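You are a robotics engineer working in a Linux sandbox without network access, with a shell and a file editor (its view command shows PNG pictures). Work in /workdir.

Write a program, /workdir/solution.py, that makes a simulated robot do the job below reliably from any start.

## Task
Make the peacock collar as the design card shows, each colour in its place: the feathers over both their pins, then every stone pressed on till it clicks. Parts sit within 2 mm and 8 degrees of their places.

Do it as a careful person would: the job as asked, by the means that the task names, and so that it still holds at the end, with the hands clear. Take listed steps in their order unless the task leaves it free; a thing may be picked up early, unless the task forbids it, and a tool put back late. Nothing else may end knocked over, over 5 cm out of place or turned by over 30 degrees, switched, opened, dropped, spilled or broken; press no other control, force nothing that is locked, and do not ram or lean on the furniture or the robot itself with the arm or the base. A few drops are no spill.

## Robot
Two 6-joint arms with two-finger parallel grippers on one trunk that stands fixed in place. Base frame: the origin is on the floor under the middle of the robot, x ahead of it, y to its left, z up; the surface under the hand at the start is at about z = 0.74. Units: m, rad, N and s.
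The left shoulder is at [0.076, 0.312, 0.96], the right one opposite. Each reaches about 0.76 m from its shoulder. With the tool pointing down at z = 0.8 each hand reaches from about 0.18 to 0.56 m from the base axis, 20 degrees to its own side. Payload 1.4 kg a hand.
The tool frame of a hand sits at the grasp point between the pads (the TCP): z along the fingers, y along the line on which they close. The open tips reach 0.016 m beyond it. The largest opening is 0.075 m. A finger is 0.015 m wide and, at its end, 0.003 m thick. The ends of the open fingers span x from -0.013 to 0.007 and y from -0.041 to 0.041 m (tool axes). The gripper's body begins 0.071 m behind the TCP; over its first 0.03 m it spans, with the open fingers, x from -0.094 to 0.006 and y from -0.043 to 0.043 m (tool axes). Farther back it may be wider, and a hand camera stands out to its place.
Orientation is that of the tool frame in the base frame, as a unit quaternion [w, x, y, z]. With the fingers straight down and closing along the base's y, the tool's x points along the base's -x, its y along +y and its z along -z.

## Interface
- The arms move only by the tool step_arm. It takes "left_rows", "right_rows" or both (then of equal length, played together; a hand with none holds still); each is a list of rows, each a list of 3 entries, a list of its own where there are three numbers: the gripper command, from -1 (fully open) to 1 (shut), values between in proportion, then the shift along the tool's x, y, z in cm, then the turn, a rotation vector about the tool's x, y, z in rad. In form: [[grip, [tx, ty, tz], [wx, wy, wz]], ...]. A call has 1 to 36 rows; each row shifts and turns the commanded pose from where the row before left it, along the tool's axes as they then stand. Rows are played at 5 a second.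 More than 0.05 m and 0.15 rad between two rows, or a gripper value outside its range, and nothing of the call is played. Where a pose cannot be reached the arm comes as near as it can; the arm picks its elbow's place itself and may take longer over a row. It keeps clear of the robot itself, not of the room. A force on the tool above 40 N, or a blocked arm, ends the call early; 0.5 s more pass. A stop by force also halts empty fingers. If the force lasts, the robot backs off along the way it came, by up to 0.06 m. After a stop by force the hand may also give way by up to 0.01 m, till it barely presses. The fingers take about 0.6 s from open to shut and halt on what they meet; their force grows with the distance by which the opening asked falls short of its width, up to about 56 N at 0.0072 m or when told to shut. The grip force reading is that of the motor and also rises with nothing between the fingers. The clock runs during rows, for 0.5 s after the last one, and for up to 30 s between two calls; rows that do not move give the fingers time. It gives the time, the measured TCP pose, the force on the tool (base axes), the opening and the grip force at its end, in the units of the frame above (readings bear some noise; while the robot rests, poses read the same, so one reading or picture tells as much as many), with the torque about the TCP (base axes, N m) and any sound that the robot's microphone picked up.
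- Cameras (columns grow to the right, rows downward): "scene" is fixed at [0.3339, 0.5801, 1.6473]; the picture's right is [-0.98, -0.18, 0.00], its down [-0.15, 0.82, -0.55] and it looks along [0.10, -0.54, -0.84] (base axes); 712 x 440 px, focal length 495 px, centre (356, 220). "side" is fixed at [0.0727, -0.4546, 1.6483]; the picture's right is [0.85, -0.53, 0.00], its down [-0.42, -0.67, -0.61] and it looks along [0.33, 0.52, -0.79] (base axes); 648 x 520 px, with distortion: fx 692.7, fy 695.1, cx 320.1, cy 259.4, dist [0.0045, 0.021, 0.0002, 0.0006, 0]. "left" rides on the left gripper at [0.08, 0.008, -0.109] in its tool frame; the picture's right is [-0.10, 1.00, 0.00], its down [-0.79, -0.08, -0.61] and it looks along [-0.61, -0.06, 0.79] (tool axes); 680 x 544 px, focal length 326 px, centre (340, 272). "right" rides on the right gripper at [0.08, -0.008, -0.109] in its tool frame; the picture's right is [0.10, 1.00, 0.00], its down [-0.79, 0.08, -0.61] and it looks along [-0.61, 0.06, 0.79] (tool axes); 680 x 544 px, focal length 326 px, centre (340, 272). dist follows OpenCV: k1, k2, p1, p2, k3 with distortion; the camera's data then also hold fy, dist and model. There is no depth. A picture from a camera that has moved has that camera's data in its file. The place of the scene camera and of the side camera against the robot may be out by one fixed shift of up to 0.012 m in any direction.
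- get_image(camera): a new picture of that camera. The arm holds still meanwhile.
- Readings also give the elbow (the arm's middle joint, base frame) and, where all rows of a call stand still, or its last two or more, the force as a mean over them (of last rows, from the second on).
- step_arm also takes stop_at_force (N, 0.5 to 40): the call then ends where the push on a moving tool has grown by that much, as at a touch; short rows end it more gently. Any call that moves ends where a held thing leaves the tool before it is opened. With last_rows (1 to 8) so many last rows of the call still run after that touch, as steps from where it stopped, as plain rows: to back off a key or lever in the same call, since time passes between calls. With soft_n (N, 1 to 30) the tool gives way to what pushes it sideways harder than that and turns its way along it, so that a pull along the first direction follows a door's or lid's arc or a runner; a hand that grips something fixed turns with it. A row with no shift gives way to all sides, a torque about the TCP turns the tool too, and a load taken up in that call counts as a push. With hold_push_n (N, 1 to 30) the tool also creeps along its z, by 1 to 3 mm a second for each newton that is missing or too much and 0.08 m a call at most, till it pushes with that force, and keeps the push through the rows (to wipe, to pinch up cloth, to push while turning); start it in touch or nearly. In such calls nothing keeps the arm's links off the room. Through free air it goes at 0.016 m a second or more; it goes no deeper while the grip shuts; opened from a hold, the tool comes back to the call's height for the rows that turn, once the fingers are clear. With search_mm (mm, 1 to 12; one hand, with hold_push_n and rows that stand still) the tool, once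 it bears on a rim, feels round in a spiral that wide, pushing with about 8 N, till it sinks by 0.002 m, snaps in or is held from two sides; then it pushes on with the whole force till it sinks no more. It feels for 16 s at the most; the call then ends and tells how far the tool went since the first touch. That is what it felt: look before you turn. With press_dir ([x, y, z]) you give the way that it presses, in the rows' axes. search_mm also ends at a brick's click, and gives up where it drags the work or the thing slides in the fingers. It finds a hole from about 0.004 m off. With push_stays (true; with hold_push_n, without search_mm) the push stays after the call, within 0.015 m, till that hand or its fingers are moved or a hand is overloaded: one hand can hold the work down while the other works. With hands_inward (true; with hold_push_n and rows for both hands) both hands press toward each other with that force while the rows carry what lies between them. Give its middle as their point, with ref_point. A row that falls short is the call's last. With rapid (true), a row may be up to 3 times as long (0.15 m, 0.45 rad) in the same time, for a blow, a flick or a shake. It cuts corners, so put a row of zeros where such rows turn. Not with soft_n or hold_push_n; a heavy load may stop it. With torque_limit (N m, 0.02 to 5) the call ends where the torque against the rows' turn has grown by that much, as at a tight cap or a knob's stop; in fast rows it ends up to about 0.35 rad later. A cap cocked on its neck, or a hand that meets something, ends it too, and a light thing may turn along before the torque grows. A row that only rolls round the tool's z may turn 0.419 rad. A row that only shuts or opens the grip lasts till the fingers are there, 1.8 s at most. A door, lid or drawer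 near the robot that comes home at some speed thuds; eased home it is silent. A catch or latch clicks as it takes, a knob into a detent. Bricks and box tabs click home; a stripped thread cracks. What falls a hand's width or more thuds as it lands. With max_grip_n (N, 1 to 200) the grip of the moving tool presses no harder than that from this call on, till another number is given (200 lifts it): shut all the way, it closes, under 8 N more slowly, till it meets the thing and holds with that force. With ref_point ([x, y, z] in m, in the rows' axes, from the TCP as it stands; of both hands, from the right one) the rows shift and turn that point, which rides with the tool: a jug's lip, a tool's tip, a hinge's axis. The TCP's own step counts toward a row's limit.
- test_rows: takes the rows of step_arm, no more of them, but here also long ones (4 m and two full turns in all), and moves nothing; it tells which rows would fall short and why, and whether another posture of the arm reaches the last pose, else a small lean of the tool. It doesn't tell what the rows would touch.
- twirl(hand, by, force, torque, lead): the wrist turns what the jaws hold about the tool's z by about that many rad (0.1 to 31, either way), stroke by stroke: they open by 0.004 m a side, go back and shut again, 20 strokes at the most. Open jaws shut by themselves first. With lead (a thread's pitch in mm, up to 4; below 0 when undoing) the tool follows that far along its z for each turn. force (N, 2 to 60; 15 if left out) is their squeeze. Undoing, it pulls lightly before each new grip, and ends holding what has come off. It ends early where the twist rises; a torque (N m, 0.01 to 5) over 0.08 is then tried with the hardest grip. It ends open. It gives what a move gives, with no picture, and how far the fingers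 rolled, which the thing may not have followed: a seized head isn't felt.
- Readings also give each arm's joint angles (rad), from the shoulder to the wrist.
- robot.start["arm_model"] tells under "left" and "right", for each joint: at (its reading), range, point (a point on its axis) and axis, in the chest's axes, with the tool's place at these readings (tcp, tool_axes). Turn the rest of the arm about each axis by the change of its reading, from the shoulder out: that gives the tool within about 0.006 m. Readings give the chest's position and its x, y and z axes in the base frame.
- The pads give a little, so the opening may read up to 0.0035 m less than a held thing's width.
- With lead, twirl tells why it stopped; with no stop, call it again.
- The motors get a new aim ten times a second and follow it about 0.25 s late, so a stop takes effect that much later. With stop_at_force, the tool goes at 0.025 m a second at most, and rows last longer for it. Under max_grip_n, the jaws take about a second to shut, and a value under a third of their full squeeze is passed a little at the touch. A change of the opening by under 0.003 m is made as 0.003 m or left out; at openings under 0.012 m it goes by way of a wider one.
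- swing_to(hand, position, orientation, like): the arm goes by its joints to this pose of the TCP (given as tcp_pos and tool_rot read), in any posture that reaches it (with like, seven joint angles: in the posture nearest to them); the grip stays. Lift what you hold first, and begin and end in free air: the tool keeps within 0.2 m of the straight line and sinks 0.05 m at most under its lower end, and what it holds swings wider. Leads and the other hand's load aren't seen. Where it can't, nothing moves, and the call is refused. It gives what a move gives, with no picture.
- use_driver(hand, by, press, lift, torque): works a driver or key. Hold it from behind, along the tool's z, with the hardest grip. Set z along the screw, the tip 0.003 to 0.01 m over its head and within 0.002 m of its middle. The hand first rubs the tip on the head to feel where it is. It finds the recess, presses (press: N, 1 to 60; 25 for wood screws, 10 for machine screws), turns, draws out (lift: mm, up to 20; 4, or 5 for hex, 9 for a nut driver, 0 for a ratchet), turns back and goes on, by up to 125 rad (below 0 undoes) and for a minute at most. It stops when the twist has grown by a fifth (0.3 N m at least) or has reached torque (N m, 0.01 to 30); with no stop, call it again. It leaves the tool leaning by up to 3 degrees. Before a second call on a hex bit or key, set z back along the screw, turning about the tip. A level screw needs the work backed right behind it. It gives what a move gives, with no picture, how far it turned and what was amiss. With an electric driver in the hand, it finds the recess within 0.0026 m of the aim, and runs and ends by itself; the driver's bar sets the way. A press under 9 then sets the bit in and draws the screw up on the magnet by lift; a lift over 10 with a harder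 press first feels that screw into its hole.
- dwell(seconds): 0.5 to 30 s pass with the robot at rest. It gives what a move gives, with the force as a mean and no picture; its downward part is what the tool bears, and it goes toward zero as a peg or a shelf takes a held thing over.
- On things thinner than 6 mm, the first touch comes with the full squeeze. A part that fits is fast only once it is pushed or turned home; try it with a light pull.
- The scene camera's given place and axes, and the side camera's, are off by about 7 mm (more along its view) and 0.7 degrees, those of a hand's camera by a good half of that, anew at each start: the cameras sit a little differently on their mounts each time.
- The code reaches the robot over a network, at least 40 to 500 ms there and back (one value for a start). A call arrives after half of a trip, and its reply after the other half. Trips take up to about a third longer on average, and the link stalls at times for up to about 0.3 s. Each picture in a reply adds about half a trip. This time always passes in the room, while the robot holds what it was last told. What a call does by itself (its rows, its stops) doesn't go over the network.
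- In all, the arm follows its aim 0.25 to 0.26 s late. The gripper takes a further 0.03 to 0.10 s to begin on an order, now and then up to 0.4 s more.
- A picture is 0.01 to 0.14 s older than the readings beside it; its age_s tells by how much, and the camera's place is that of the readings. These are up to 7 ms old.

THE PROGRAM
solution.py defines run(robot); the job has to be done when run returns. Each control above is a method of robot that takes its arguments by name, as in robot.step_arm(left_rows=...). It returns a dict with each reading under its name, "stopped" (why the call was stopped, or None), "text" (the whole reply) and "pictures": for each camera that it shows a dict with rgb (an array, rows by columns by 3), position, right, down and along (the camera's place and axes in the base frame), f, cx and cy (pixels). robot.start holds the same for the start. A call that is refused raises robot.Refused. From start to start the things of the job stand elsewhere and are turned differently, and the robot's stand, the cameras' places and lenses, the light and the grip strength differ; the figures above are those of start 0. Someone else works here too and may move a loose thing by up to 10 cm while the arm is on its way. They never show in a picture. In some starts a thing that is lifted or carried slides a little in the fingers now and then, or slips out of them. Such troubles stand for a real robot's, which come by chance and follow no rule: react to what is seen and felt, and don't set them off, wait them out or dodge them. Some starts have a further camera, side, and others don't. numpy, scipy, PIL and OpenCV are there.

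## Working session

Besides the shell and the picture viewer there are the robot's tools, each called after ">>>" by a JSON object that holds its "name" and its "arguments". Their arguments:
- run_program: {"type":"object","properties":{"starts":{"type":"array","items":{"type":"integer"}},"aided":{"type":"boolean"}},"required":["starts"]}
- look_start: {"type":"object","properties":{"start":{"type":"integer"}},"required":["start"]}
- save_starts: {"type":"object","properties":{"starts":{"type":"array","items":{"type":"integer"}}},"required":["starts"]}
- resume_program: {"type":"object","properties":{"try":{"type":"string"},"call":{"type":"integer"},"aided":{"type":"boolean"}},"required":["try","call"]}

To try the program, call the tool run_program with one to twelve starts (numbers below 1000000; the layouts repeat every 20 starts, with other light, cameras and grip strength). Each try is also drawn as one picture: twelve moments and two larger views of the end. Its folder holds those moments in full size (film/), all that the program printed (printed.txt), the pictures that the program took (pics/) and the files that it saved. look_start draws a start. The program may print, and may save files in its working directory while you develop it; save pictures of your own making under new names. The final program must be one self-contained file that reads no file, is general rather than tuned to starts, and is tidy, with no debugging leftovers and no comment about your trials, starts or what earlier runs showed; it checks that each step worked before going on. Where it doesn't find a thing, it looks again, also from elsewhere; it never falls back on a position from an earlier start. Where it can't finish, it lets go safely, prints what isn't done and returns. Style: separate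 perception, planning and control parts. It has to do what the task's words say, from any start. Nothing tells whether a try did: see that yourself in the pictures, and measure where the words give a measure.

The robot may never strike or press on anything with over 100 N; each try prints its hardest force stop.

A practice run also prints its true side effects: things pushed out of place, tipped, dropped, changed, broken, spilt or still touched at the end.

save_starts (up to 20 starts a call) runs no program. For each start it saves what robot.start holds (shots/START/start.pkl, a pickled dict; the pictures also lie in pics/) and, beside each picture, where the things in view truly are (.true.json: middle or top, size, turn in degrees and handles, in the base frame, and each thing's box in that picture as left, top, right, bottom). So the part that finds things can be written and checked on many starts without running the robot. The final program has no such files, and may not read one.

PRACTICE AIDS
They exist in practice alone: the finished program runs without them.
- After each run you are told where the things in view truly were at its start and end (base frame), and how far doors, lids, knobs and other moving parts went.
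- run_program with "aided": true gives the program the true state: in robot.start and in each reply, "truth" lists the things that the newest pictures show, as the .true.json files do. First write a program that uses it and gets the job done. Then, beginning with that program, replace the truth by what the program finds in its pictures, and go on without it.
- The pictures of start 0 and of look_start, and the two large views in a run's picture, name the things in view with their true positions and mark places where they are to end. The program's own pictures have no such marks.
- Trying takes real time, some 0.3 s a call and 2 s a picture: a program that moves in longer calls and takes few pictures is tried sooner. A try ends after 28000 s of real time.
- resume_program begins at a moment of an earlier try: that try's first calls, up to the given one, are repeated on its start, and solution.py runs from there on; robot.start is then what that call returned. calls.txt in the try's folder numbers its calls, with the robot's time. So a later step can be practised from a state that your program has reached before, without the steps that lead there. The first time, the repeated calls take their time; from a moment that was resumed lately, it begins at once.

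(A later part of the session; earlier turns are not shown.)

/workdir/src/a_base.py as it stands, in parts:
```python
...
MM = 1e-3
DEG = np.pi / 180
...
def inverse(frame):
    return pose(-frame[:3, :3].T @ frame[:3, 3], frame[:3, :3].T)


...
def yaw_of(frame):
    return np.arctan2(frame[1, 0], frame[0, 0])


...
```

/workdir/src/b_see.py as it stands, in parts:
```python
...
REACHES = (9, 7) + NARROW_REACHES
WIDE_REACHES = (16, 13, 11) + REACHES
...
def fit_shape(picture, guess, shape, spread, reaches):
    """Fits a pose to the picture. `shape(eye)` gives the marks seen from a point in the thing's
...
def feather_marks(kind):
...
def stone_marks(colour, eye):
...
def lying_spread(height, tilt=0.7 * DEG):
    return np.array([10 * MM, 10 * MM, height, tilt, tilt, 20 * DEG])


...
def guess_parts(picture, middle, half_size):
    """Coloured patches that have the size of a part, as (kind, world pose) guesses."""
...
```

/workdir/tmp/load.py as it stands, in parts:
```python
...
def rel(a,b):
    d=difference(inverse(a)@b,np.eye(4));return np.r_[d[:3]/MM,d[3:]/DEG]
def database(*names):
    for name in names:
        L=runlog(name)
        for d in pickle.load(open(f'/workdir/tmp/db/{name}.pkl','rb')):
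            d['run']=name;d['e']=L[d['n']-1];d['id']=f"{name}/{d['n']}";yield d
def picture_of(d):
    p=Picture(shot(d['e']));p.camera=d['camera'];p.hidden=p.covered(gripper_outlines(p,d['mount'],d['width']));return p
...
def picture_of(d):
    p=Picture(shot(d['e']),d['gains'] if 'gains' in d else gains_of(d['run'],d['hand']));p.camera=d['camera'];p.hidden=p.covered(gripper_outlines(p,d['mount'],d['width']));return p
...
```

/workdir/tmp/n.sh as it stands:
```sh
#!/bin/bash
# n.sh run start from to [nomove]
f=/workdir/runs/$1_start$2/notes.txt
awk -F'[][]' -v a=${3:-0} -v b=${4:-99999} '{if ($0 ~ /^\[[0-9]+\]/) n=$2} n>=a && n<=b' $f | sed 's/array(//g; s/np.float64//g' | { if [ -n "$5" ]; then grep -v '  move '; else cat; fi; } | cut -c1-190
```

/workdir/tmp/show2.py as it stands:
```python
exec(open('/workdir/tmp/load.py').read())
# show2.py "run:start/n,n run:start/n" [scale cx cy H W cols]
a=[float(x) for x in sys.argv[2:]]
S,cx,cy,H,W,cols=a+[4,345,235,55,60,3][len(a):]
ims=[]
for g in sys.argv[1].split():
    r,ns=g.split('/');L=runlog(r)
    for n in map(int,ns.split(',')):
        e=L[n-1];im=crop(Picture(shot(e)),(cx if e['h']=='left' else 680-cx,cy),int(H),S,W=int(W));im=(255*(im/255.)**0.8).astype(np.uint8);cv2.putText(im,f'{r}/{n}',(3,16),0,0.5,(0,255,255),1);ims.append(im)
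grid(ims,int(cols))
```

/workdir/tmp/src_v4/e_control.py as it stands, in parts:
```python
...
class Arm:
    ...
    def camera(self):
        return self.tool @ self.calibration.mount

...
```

View /workdir/tmp/a.png

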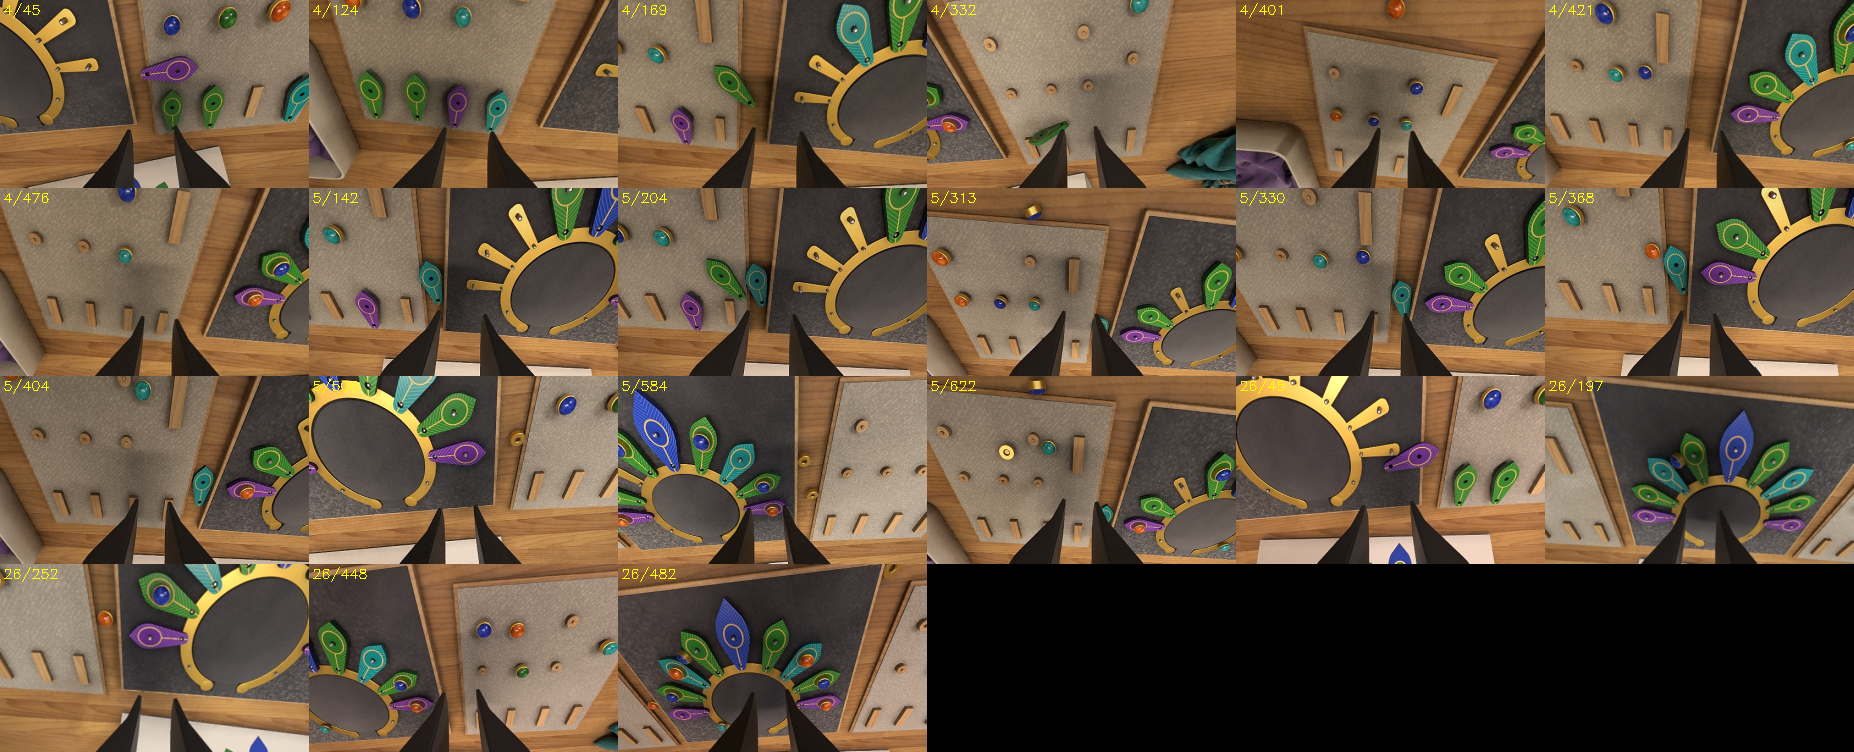

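```bash
cd /workdir && tmp/n.sh 023 1 393 408 | cut -c1-140 | sed 's/dq.*dx/dx/; s/lag.*\] F/F/'; tmp/n.sh 023 26 252 262 | sed 's/dq.*dx/dx/; s/lag.*\] F/F/'; tmp/n.sh 023 2 450 462 | sed 's/dq.*dx/dx/; s/lag.*\] F/F/'; tmp/n.sh 023 4 332 340 | cut -c1-250; python3 - <<'E'
import pickle
L=pickle.load(open('/workdir/runs/023_start4/log.pkl','rb'))
for i,e in enumerate(L):
    if 'out of reach' in e['r'].get('text',''): print(i+1,[l for l in e['r']['text'].split('\n') if 'reach' in l], e['r'].get('left_tcp_pos'), e['r'].get('right_tcp_pos'))
E
python3 tmp/show2.py "023:0/155,172 023:2/61,452,454 023:1/105" 1.5 340 200 130 190 3
```

```text
[393]   collar 0.97 294 [1.2 0.5 0.1 0.1 0.2 0.5]
[393]     teal stone 0.98 39 [399.8 331.2 755.4  -0.4   0.5   0.4]
[393]     green stone 0.76 45 [418.3 215.2 742.3  -0.1   0.1   0.4]
[393]    -> False
[393] == left green stone on ray 5 try 2 from [418.3 215.2 742.3]
[394]   move left dx [-0.4  0.9 -1. ] F 1.3
[395]     teal stone 0.98 58 [399.8 332.8 754.    0.4   0.1   0.1]
[395]     green stone 0.97 57 [419.1 213.4 742.3   0.1  -0.4   0.1]
[396]   move left dx [-0.2  0.3  8.3] F 7.3
[397]   before grip 1.0 59 [0.2 1.6 8. ] [-0.4 -1.2  0.3  0.3  0.  -0. ]
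[398]   move left dx [-0.4  0.7  8. ] F 7.3
[399]   before grip 0.95 56 [-1.6 -0.4  8.2] [ 0.6 -0.1  0.1  0.3  0.2  0. ]
[400]   move left dx [ 0.7 -0.6  8.4] F 9.4
[401]   before grip 0.98 58 [ 1.1 -0.6  8.4] [ 0.5  0.1  0.1  0.3 -0.1 -0. ]
[402]   move left dx [-1.  -1.7  6.8] F 5.1
[403]   before grip 0.98 58 [-0.6 -1.2  6. ] [ 0.5 -0.5  0.9  0.3 -0.  -0. ]
[404]   move left dx [-1.5  0.9  6.9] F 6.8
[405]   before grip 1.0 59 [-0.9  0.2  7.7] [-0.3 -0.1  0.1  0.1  0.2  0. ]
[406]   move left dx [ 0.8 -0.   8.6] F 7.6
[407]   before grip 0.98 58 [0.5 0.6 8. ] [ 0.2 -0.5  0.7  0.1 -0.2 -0. ]
[408]    -> False
[408] == left green stone on ray 5 try 3 from [419.2 212.8 743. ]
[252]   collar 1.0 209 [-0.  -1.1 -1.6 -0.3 -0.1  0. ]
[252]     teal stone 1.0 55 [ 357.3 -268.3  756.6    0.5    0.2    0.1]
[252]     orange stone 0.97 37 [ 386.9 -173.5  742.     0.1    0.1    0.1]
[252]     green stone 0.85 22 [326.7 -44.8 750.7  -9.1  -8.6   0.1]
[252]    -> False
[252] == right orange stone on ray 9 try 2 from [ 386.9 -173.5  742. ]
[253]   move right dx [-0.2 -0.4 -0.3] F 0.4
[254]     teal stone 0.98 55 [ 356.3 -269.4  756.    -0.4   -0.4   -0. ]
[254]     orange stone 0.93 55 [ 387.7 -174.4  738.3    0.4   -0.2   -0. ]
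[255]   move right dx [-0.2  0.2 13.5] F 11.5
[256]   before grip 0.83 49 [-0.1  0.  14.5] [ 0.1  0.6 -1.   0.5  0.  -0. ]
[257]   move right dx [-1.  -0.3 14.1] F 13.6
[258]   before grip 0.88 52 [-0.8  0.4 14.3] [-0.1  0.5 -1.3  0.5 -0.1 -0. ]
[259]   move right dx [-0.4 -0.4 14.7] F 14.6
[260]   before grip 0.9 53 [-0.8  0.4 14.5] [ 0.3 -0.1 -1.1  0.4  0.  -0. ]
[261]   move right dx [ 0.2 -0.4 13.5] F 10.8
[262]   before grip 0.9 53 [ 0.8 -0.8 13.7] [-0.3  0.5 -1.2  0.5 -0.2 -0. ]
[450]    -> True
[450] == left green feather on ray 6 try 1 from [454.3  94.3 753.1]
[451]   move left dx [-1.3  1.4 -1. ] F 1.1
[452]     green feather 1.0 92 [450.2  96.7 756.3  -5.9   6.5 -68.8]
[453]   move left dx [-0.4  1.1  7.7] F 3.9
[454]   before grip 1.0 92 [-1.6 -0.6  8.2] [ 0.2 -0.5 -0.6 -0.1  0.1  0.1]
[455]   move left dx [ 1.4 -0.3  8.9] F 4.4
[456]   before grip 1.0 92 [0.5 0.1 8.8] [ 0.5 -0.6 -0.3  0.3 -1.  -0.1]
[457]   move left dx [1.1 0.1 8.2] F 3.8
[458]   before grip 1.0 92 [ 0.1 -0.2  8.2] [ 0.5 -0.4 -0.3  0.3 -0.8 -0.1]
[459]   move left dx [1.2 1.4 8. ] F 4.7
[460]   before grip 1.0 92 [-0.1  0.   8.2] [-0.5  0.1 -0.4  0.4 -0.9 -0.1]
[461]   move left dx [1.7 0.  8.6] F 4.4
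[462]   before grip 1.0 92 [0.  1.  8.3] [-0.  -0.5  0.   0.4 -1.  -0.1]
[332]   collar 1.0 83 [ 0.8 -0.1 -2.1  0.3  0.   0.2]
[332]     teal stone 1.0 19 [288.9 276.6 751.1   0.1  -0.    0.1]
[332]    -> False
[332] == left teal stone on the band's left stud try 2 from [288.9 276.6 751.1]
[333]   move left dq [  1.5   5.4 -12.5  12.9   0.1   1. ] dx [ 1.2 -0.5  1.1] lag [ 4.5 11.5  7.  -7.3 10.9  6.2] F 1.1
[334]     teal stone 1.0 59 [290.5 277.3 747.3  -0.   -0.4  -0. ]
[335] STOP None time_s: 505.0
left_tcp_pos: [0.2963, 0.2764, 0.7706]
left_to ght_gripper_force: 0.0
right_joint angles: [-0.789, -0.052, 0.0, 2.004, 1.131, 1.538, -0.159]
right_elbow: [0.064, -0.3041, 1.224]
left joints allow a turn about the tool's z of: [2.269, -2.094]
chest position: [-0.0002, 0.0002, 0.9599]
chest axes: [[1.0, 0.0, 0.0], [0.0, 1.0, 0.0], [0.0, 0.0, 1.0]]
[337] INTERRUPTED out of reach
[339]   move left dq [-1.4 -1.8  2.7  0.7 -2.8 -4.2] dx [-1.   0.2 -0.2] lag [ 4.3 10.8  8.  -8.3 10.9  6. ] F 1.2
[340]   collar 1.0 64 [ 1.2  0.4 -1.4  0.6 -0.2  0.1]
[340]     teal stone 1.0 38 [290.1 277.7 746.2   0.5   0.    0.1]
[340]    -> False
[340] == left teal stone on the band's left stud try 3 from [290.1 277.7 746.2]
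335 ["left hand out of reach, approached as far as the arm can: row 6 (row 6: the arm would meet the robot's body; short by 0.005 m and 0.0 rad)"] [0.2963, 0.2764, 0.7706] [0.2189, -0.4621, 0.9459]
343 ["left hand out of reach, approached as far as the arm can: row 6 (row 6: the arm would meet the robot's body; short by 0.003 m and 0.0 rad)"] [0.2975, 0.2753, 0.7694] [0.2189, -0.4621, 0.9459]
351 ["left hand out of reach, approached as far as the arm can: row 1 (row 1: the arm would meet the robot's body; short by 0.008 m and 0.035 rad)"] [0.2956, 0.2767, 0.7963] [0.2189, -0.4621, 0.9459]
359 ["left hand out of reach, approached as far as the arm can: row 1 (row 1: the arm would meet the robot's body; short by 0.007 m and 0.035 rad)"] [0.2947, 0.2779, 0.7975] [0.2189, -0.4621, 0.9459]
509 ["right hand out of reach, approached as far as the arm can: row 2 (row 2: the arm would meet the robot's body; short by 0.012 m and 0.017 rad)"] [0.2256, 0.4755, 0.9488] [0.2416, -0.3441, 0.8338]
511 ["right hand out of reach, approached as far as the arm can: row 1 (row 1: the arm would meet the robot's body; short by 0.033 m and 0.052 rad)"] [0.2256, 0.4755, 0.9488] [0.2419, -0.3439, 0.8343]
```

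View /workdir/tmp/a.png

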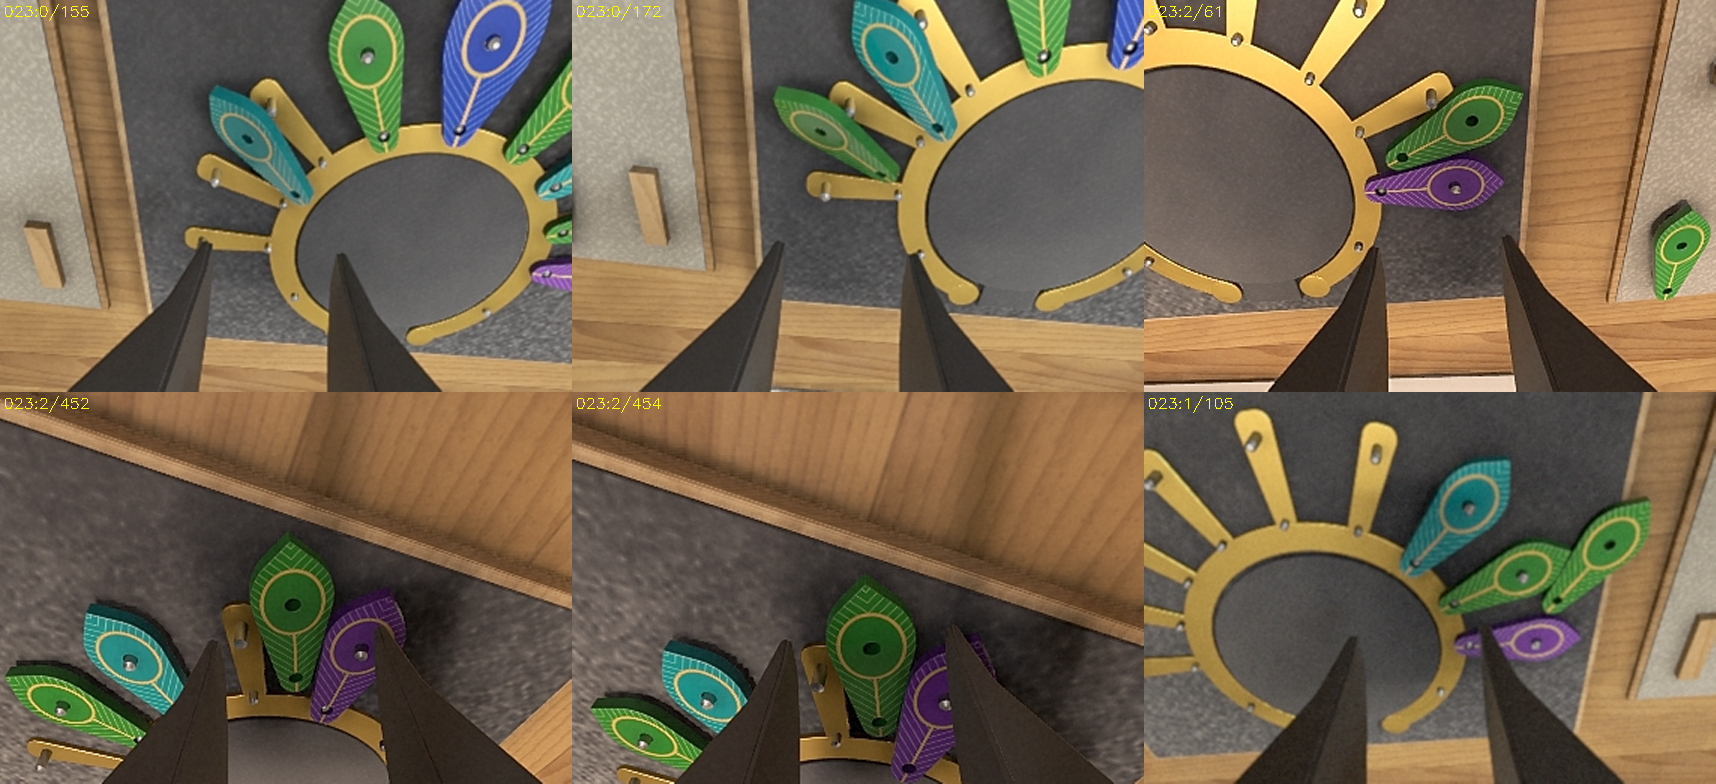

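```bash
cd /workdir && ls tmp/db | grep 023; cat > tmp/t56.py <<'E'
exec(open('/workdir/tmp/load.py').read())
ims=[]
for run,ns in (('023:0',(155,172)),('023:2',(61,)),('023:1',(105,))):
  for d in database(run):
    if d['n'] in ns:
        p=picture_of(d);print(d['id'],[c['share'] for c in d['collars']])
        c=d['collar']
        for kind,g in guess_parts(p,c[:2,3],(0.16,0.16)):
            guess=inverse(p.camera)@g
            r=[]
            for sp,re in ((lying_spread(4*MM),REACHES),(lying_spread(8*MM,12*DEG),WIDE_REACHES)):
                f=fit_shape(p,guess,lambda e:stone_marks(kind.colour,e) if not kind.is_feather else feather_marks(kind),sp,re)
                r.append((float(round(f.share,2)),f.count,rel(np.eye(4),p.camera@f.seen).round(0).tolist()))
            print('  ',kind,(g[:2,3]*1e3).round(),round(yaw_of(g)/DEG),*r)
E
python3 tmp/t56.py
```

```text
023:0.pkl
023:0/155 [np.float64(0.9746543778801844)]
   orange stone [447. 180.] 0 (0.29, 17, [449.0, 182.0, 755.0, -0.0, 0.0, -6.0]) (0.41, 24, [444.0, 179.0, 757.0, 6.0, -7.0, 4.0])
   orange stone [488. 180.] 0 (0.53, 31, [486.0, 184.0, 756.0, 0.0, -0.0, 2.0]) (0.22, 13, [487.0, 180.0, 756.0, 6.0, -12.0, 1.0])
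   orange stone [520. 180.] 0 (0.34, 20, [520.0, 183.0, 755.0, -0.0, -0.0, 0.0]) (0.42, 25, [520.0, 182.0, 756.0, 12.0, -5.0, -6.0])
   green feather [411.  -1.] -156 (0.39, 36, [409.0, -2.0, 760.0, -0.0, 0.0, -156.0]) (0.45, 41, [411.0, -4.0, 767.0, 20.0, -32.0, -145.0])
   green feather [400.  -6.] 24 (1.0, 92, [398.0, -7.0, 759.0, -0.0, 0.0, 24.0]) (1.0, 92, [398.0, -7.0, 759.0, -0.0, 0.0, 24.0])
   green feather [411.  77.] 157 (0.42, 39, [410.0, 76.0, 757.0, -0.0, 0.0, 165.0]) (0.34, 31, [400.0, 67.0, 770.0, -38.0, -14.0, -168.0])
   green feather [400.  82.] -23 (0.99, 91, [397.0, 81.0, 759.0, 0.0, -0.0, -24.0]) (0.99, 91, [397.0, 81.0, 759.0, 0.0, -0.0, -24.0])
   green feather [463. 127.] 110 (0.35, 32, [460.0, 128.0, 759.0, -0.0, -1.0, 106.0]) (0.37, 34, [453.0, 127.0, 758.0, 1.0, 39.0, 98.0])
   green feather [458. 138.] -70 (0.98, 90, [456.0, 138.0, 759.0, 0.0, 0.0, -67.0]) (0.98, 90, [456.0, 137.0, 759.0, 0.0, 0.0, -67.0])
   green stone [415. 119.] 0 (0.42, 25, [416.0, 124.0, 757.0, 0.0, -0.0, -4.0]) (0.44, 26, [417.0, 115.0, 761.0, 5.0, -2.0, -9.0])
   teal feather [445. -40.] -136 (0.27, 25, [441.0, -40.0, 756.0, -0.0, -0.0, -133.0]) (0.22, 20, [437.0, -39.0, 773.0, 26.0, -11.0, -128.0])
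   teal feather [436. -48.] 44 (0.47, 43, [437.0, -50.0, 757.0, 0.0, -0.0, 44.0]) (1.0, 92, [433.0, -48.0, 762.0, 29.0, 13.0, 41.0])
   teal feather [432. 106.] 133 (0.32, 29, [431.0, 105.0, 757.0, 0.0, 1.0, 137.0]) (0.46, 42, [430.0, 116.0, 741.0, -17.0, 45.0, 108.0])
   teal feather [423. 115.] -47 (1.0, 92, [421.0, 114.0, 759.0, 0.0, 0.0, -46.0]) (1.0, 92, [421.0, 114.0, 759.0, 0.0, 0.0, -46.0])
   large blue feather [393.  38.] -179 (0.78, 70, [388.0, 37.0, 758.0, -0.0, 0.0, -179.0]) (0.8, 71, [386.0, 34.0, 764.0, -7.0, -6.0, -171.0])
   large blue feather [390.  38.] 1 (0.97, 89, [389.0, 37.0, 758.0, 0.0, 0.0, 0.0]) (0.97, 89, [389.0, 37.0, 758.0, 0.0, 0.0, 0.0])
   purple feather [497. 133.] 87 (0.47, 43, [496.0, 133.0, 759.0, 0.0, 0.0, 84.0]) (0.53, 49, [492.0, 134.0, 756.0, 13.0, 43.0, 83.0])
   purple feather [498. 145.] -93 (0.97, 89, [496.0, 146.0, 758.0, 0.0, -0.0, -89.0]) (0.96, 88, [497.0, 146.0, 758.0, 1.0, -0.0, -89.0])
023:0/172 [np.float64(0.9562043795620438)]
   orange stone [522. 178.] 0 (0.32, 19, [523.0, 181.0, 755.0, 0.0, -0.0, 0.0]) (0.46, 27, [513.0, 181.0, 755.0, 4.0, -1.0, 6.0])
   green feather [467. -72.] 60 (0.38, 35, [464.0, -74.0, 759.0, 1.0, -0.0, 51.0]) (1.0, 92, [463.0, -73.0, 762.0, 28.0, 22.0, 52.0])
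   green feather [473. -62.] -120 (0.25, 23, [472.0, -64.0, 753.0, 0.0, -0.0, -118.0]) (0.42, 39, [463.0, -49.0, 783.0, 15.0, 10.0, -113.0])
   green stone [436. -49.] 0 (0.39, 15, [436.0, -49.0, 754.0, 0.0, 0.0, 7.0]) (0.37, 14, [433.0, -50.0, 756.0, 11.0, 7.0, -3.0])
   green feather [412.   1.] -153 (0.35, 25, [410.0, -1.0, 757.0, -0.0, -0.0, -149.0]) (0.34, 25, [409.0, -3.0, 761.0, 4.0, -9.0, -140.0])
   green feather [402.  -5.] 27 (1.0, 87, [397.0, -7.0, 759.0, 0.0, -0.0, 24.0]) (1.0, 87, [397.0, -7.0, 759.0, 0.0, -0.0, 24.0])
   green feather [410.  77.] 156 (0.37, 29, [409.0, 77.0, 757.0, -0.0, -0.0, 155.0]) (0.3, 21, [400.0, 72.0, 759.0, 8.0, 24.0, 160.0])
   green feather [399.  82.] -24 (0.97, 89, [397.0, 81.0, 759.0, 0.0, -0.0, -24.0]) (0.97, 89, [397.0, 81.0, 759.0, 0.0, -0.0, -24.0])
   green feather [462. 126.] 110 (0.31, 25, [464.0, 132.0, 751.0, -0.0, 0.0, 105.0]) (0.51, 46, [458.0, 127.0, 752.0, 6.0, 49.0, 102.0])
   green feather [458. 137.] -70 (0.97, 89, [455.0, 138.0, 758.0, 0.0, 0.0, -67.0]) (0.97, 89, [455.0, 138.0, 758.0, 0.0, 0.0, -67.0])
   green stone [422. 114.] 0 (0.27, 16, [423.0, 115.0, 756.0, 0.0, 0.0, -1.0]) (0.37, 22, [422.0, 116.0, 757.0, 15.0, -2.0, -10.0])
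   teal feather [444. -39.] -136 (0.26, 24, [440.0, -40.0, 762.0, 0.0, -0.0, -139.0]) (0.26, 24, [441.0, -38.0, 774.0, 4.0, -14.0, -143.0])
   teal feather [436. -47.] 44 (0.47, 43, [439.0, -49.0, 754.0, 0.0, -0.0, 46.0]) (1.0, 92, [432.0, -47.0, 763.0, 30.0, 13.0, 41.0])
   teal feather [433. 104.] 134 (0.39, 27, [434.0, 108.0, 753.0, 0.0, 0.0, 127.0]) (0.61, 45, [429.0, 93.0, 761.0, 14.0, 39.0, 147.0])
   teal feather [425. 112.] -46 (0.97, 74, [420.0, 114.0, 759.0, 0.0, 0.0, -46.0]) (0.97, 74, [420.0, 114.0, 759.0, -0.0, 0.0, -46.0])
   blue feather [406.  39.] 178 (0.26, 18, [404.0, 38.0, 755.0, 0.0, 0.0, 166.0]) (0.25, 18, [403.0, 36.0, 752.0, -17.0, 11.0, 142.0])
   blue feather [394.  39.] -2 (0.96, 71, [389.0, 38.0, 757.0, -1.0, -0.0, 0.0]) (0.96, 71, [388.0, 37.0, 758.0, -2.0, -1.0, 0.0])
   purple feather [496. 134.] 87 (0.42, 39, [498.0, 136.0, 755.0, -0.0, 0.0, 81.0]) (0.58, 53, [491.0, 137.0, 754.0, 9.0, 46.0, 73.0])
   purple feather [497. 146.] -93 (0.97, 89, [495.0, 146.0, 758.0, 0.0, 0.0, -89.0]) (0.97, 89, [495.0, 146.0, 758.0, 0.0, 0.0, -89.0])Traceback (most recent call last):
  File "/workdir/tmp/t56.py", line 4, in <module>
    for d in database(run):
             ~~~~~~~~^^^^^
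  File "<string>", line 30, in database
FileNotFoundError: [Errno 2] No such file or directory: '/workdir/tmp/db/023:2.pkl'
```

```bash
cd /workdir && python3 - <<'E'
import pickle,glob,numpy as np
np.set_printoptions(suppress=True,precision=3,linewidth=200)
best=[]
for f in sorted(glob.glob('/workdir/runs/02[023]_start*/log.pkl')):
  L=pickle.load(open(f,'rb'))
  for i,e in enumerate(L):
    if e['name']!='step_arm': continue
    h=list(e['args'])[0].split('_')[0];r=e['r']
    if 'out of reach' in r.get('text',''): print(f.split('/')[3],i+1,h,r[h+'_tcp_pos'],r[h+'_joint angles'],[l[-75:] for l in r['text'].split('\n') if 'reach' in l][0])
    else: best.append((r[h+'_joint angles'][3],f.split('/')[3],i+1,h,r[h+'_tcp_pos'],r[h+'_joint angles']))
best.sort(reverse=True)
seen=set()
for b in best:
    if (b[1],b[2]//10) in seen: continue
    seen.add((b[1],b[2]//10));print(b[1:])
    if len(seen)>14:break
S=pickle.load(open('/workdir/runs/023_start4/start.pkl','rb'));print(S['arm_model']['left']['range'])
E
ls tmp/db | grep 023; ps aux | grep replay | head -3
```

```text
023_start4 335 left [0.2963, 0.2764, 0.7706] [0.096, 0.187, 0.0, 2.576, 0.105, 1.566, 0.002]  (row 6: the arm would meet the robot's body; short by 0.005 m and 0.0 rad)
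023_start4 343 left [0.2975, 0.2753, 0.7694] [0.103, 0.194, 0.0, 2.574, 0.099, 1.573, 0.007]  (row 6: the arm would meet the robot's body; short by 0.003 m and 0.0 rad)
023_start4 351 left [0.2956, 0.2767, 0.7963] [0.103, -0.019, 0.0, 2.684, 0.065, 1.576, 0.0] row 1: the arm would meet the robot's body; short by 0.008 m and 0.035 rad)
023_start4 359 left [0.2947, 0.2779, 0.7975] [0.096, -0.03, 0.0, 2.686, 0.072, 1.573, -0.003] row 1: the arm would meet the robot's body; short by 0.007 m and 0.035 rad)
023_start4 509 right [0.2416, -0.3441, 0.8338] [-0.258, -0.182, 0.0, 2.588, 0.531, 1.569, 0.082] row 2: the arm would meet the robot's body; short by 0.012 m and 0.017 rad)
023_start4 511 right [0.2419, -0.3439, 0.8343] [-0.258, -0.182, 0.0, 2.587, 0.532, 1.569, 0.084] row 1: the arm would meet the robot's body; short by 0.033 m and 0.052 rad)
023_start5 437 right [0.3032, -0.3075, 0.7942] [-0.035, 0.007, 0.0, 2.674, 0.038, 1.559, -0.031] row 1: the arm would meet the robot's body; short by 0.008 m and 0.017 rad)
023_start5 445 right [0.3042, -0.3074, 0.7927] [-0.033, 0.021, 0.0, 2.667, 0.037, 1.559, -0.037] row 1: the arm would meet the robot's body; short by 0.005 m and 0.017 rad)
023_start5 483 right [0.2959, -0.3082, 0.772] [-0.038, 0.18, 0.0, 2.578, 0.115, 1.555, -0.037]  (row 6: the arm would meet the robot's body; short by 0.004 m and 0.0 rad)
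('023_start4', 357, 'left', [0.2947, 0.2779, 0.7975], [0.096, -0.03, 0.0, 2.686, 0.072, 1.573, -0.003])
('023_start4', 349, 'left', [0.2956, 0.2767, 0.7963], [0.103, -0.019, 0.0, 2.684, 0.065, 1.576, 0.0])
('023_start5', 435, 'right', [0.3028, -0.3078, 0.7956], [-0.035, -0.002, 0.0, 2.672, 0.047, 1.559, -0.031])
('023_start4', 402, 'right', [0.2406, -0.358, 0.7921], [-0.326, -0.017, 0.0, 2.667, 0.286, 1.562, 0.031])
('023_start4', 506, 'right', [0.2411, -0.3593, 0.7935], [-0.335, -0.019, 0.0, 2.662, 0.297, 1.555, 0.023])
('023_start5', 443, 'right', [0.3022, -0.3066, 0.798], [-0.03, -0.002, 0.0, 2.653, 0.084, 1.56, -0.035])
('022_start63', 322, 'left', [0.2832, 0.2324, 0.7745], [0.271, 0.166, 0.0, 2.576, 0.143, 1.548, 0.037])
('023_start5', 481, 'right', [0.2958, -0.3073, 0.7941], [-0.038, 0.079, 0.0, 2.564, 0.215, 1.55, -0.031])
('023_start5', 428, 'right', [0.3055, -0.3087, 0.7713], [-0.04, 0.201, 0.0, 2.557, 0.099, 1.555, -0.033])
('022_start56', 182, 'right', [0.2654, -0.3244, 0.7735], [-0.073, 0.192, 0.0, 2.548, 0.281, 1.6, -0.099])
('022_start56', 179, 'right', [0.2655, -0.3238, 0.7733], [-0.072, 0.194, 0.0, 2.548, 0.281, 1.6, -0.098])
('023_start5', 417, 'right', [0.3063, -0.3093, 0.7712], [-0.038, 0.208, 0.0, 2.545, 0.112, 1.56, -0.033])
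('023_start5', 409, 'right', [0.3095, -0.3088, 0.7708], [-0.033, 0.218, 0.0, 2.531, 0.115, 1.567, -0.024])
('022_start47', 194, 'right', [0.2753, -0.2886, 0.773], [0.026, 0.208, 0.0, 2.529, 0.267, 1.529, -0.024])
('023_start4', 333, 'left', [0.2966, 0.2748, 0.8014], [0.103, 0.073, 0.0, 2.524, 0.281, 1.566, 0.003])
[[-2.58309, 3.01942], [-1.53589, 2.05949], [0.0, 0.0], [0.03491, 3.05433], [-1.53589, 1.53589], [0.03491, 3.10669], [-2.05949, 2.05949]]
023:0.pkl
023:1.pkl
agent     8959  0.0  0.0   4320  2620 ?        S    10:00   0:00 grep replay
```

```bash
cd /workdir && sleep 45; python3 tmp/t56.py 2>&1 | sed -n '/023:2/,$p' | grep -v orange | cut -c1-170; tmp/n.sh 023 2 58 62 x; tmp/n.sh 023 4 45 50 x
```

```text
023:2/61 [np.float64(0.9877149877149877)]
   green stone [377.  26.] 0 (0.29, 8, [380.0, 25.0, 755.0, -0.0, -0.0, -1.0]) (0.41, 7, [374.0, 27.0, 754.0, 0.0, -0.0, -0.0])
   green feather [457.  81.] 114 (0.35, 32, [457.0, 85.0, 754.0, 0.0, -0.0, 118.0]) (0.24, 22, [453.0, 87.0, 752.0, 5.0, -15.0, 116.0])
   green feather [453.  92.] -66 (0.96, 88, [454.0, 94.0, 753.0, -2.0, 1.0, -66.0]) (1.0, 92, [451.0, 94.0, 757.0, -6.0, 5.0, -65.0])
   purple feather [483.  72.] 90 (0.33, 30, [482.0, 74.0, 756.0, 0.0, 0.0, 94.0]) (0.35, 32, [474.0, 76.0, 764.0, 23.0, 7.0, 93.0])
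   purple feather [483.  84.] -90 (0.96, 88, [482.0, 85.0, 758.0, 0.0, -0.0, -91.0]) (0.96, 88, [482.0, 85.0, 758.0, 0.0, -0.0, -91.0])
023:1/105 [np.float64(0.9904988123515439)]
   large green feather [457.  92.] 109 (0.32, 29, [458.0, 95.0, 751.0, 0.0, -0.0, 104.0]) (0.39, 36, [448.0, 91.0, 773.0, -15.0, -1.0, 94.0])
   large green feather [456.  95.] -71 (0.28, 26, [454.0, 96.0, 760.0, 0.0, -0.0, -75.0]) (0.38, 35, [449.0, 93.0, 770.0, -20.0, -17.0, -93.0])
   green stone [413.  62.] 0 (0.42, 16, [412.0, 61.0, 755.0, -0.0, 0.0, 3.0]) (0.42, 16, [417.0, 61.0, 760.0, 3.0, -2.0, -15.0])
   teal feather [431.  49.] 135 (0.36, 33, [430.0, 49.0, 757.0, -0.0, -0.0, 135.0]) (0.32, 29, [423.0, 49.0, 752.0, 29.0, 27.0, 146.0])
   teal feather [422.  57.] -45 (0.97, 89, [421.0, 58.0, 758.0, -0.0, -0.0, -45.0]) (0.97, 89, [421.0, 58.0, 758.0, -0.0, -0.0, -45.0])
   purple stone [495.  55.] 0 (0.69, 29, [497.0, 55.0, 755.0, -0.0, 0.0, 10.0]) (0.63, 26, [495.0, 54.0, 755.0, -4.0, 8.0, -2.0])
   purple feather [495.  86.] 73 (0.75, 69, [495.0, 90.0, 759.0, -1.0, 1.0, 83.0]) (0.77, 71, [497.0, 91.0, 756.0, 1.0, -2.0, 95.0])
   purple feather [498.  97.] -107 (0.58, 45, [499.0, 91.0, 753.0, -1.0, -1.0, -113.0]) (0.87, 67, [486.0, 87.0, 769.0, -9.0, -3.0, -112.0])
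[61]   collar 0.99 402 [-0.3 -0.4 -0.1  0.  -0.  -0. ]
[61]     green feather 1.0 92 [533.6 201.8 753.9  -0.    0.    2.2]
[61]     green stone 1.0 59 [444.7 251.2 754.4  -0.2   0.2   0. ]
[61]     blue stone 1.0 27 [391.5 198.9 755.5   0.3   0.4   0. ]
[61]     blue stone 1.0 59 [446.6 201.7 754.    0.1   0.1   0. ]
[61]     green feather 0.95 87 [454.3  94.3 753.1  -2.    0.9 -66.4]
[61]    -> False
[61] == left green feather on ray 2 try 2 from [533.6 201.8 753.9]
[45]   collar 1.0 151 [-0.2  0.  -0.4 -0.   0.1  0. ]
[45]     green feather 1.0 73 [450.4 128.4 754.7  -0.1   0.1   1.1]
[45]     green feather 1.0 92 [449.6 179.3 754.6  -0.    0.    1. ]
[45]     green stone 1.0 38 [362.6 179.6 755.7  -0.3   0.1  -0. ]
[45]     teal feather 1.0 92 [448.2 284.4 754.3  -0.1  -0.1   0.8]
[45]     blue stone 1.0 38 [363.4 130.1 755.3  -0.1   0.   -0. ]
[45]     purple feather 1.0 92 [407.6 136.1 747.9  -0.2   0.1 -88.6]
[45]     orange stone 0.98 43 [361.3 222.6 758.9   0.7   0.6  -0. ]
[45]    -> False
[45] == left purple feather on ray 1 try 2 from [407.6 136.1 747.9]
[47]     green feather 1.0 92 [451.1 128.4 754.6  -0.1   0.1   0.9]
[47]     green feather 1.0 92 [450.4 179.4 754.6  -0.1  -0.2   1.1]
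[47]     blue stone 1.0 59 [309.3 129.7 754.7  -0.    0.1  -0. ]
[47]     blue stone 1.0 59 [364.2 130.5 754.7  -0.2   0.3  -0. ]
[47]     purple feather 1.0 92 [408.4 136.7 748.1   0.1   0.3 -88.7]
[47]     green stone 0.98 58 [364.  180.9 755.8   0.1   0.3  -0. ]
[49]   before grip 1.0 92 [-1.3 -2.2  0.8] [ 0.   0.1 -0.6  0.1 -0.1 -0. ]
```

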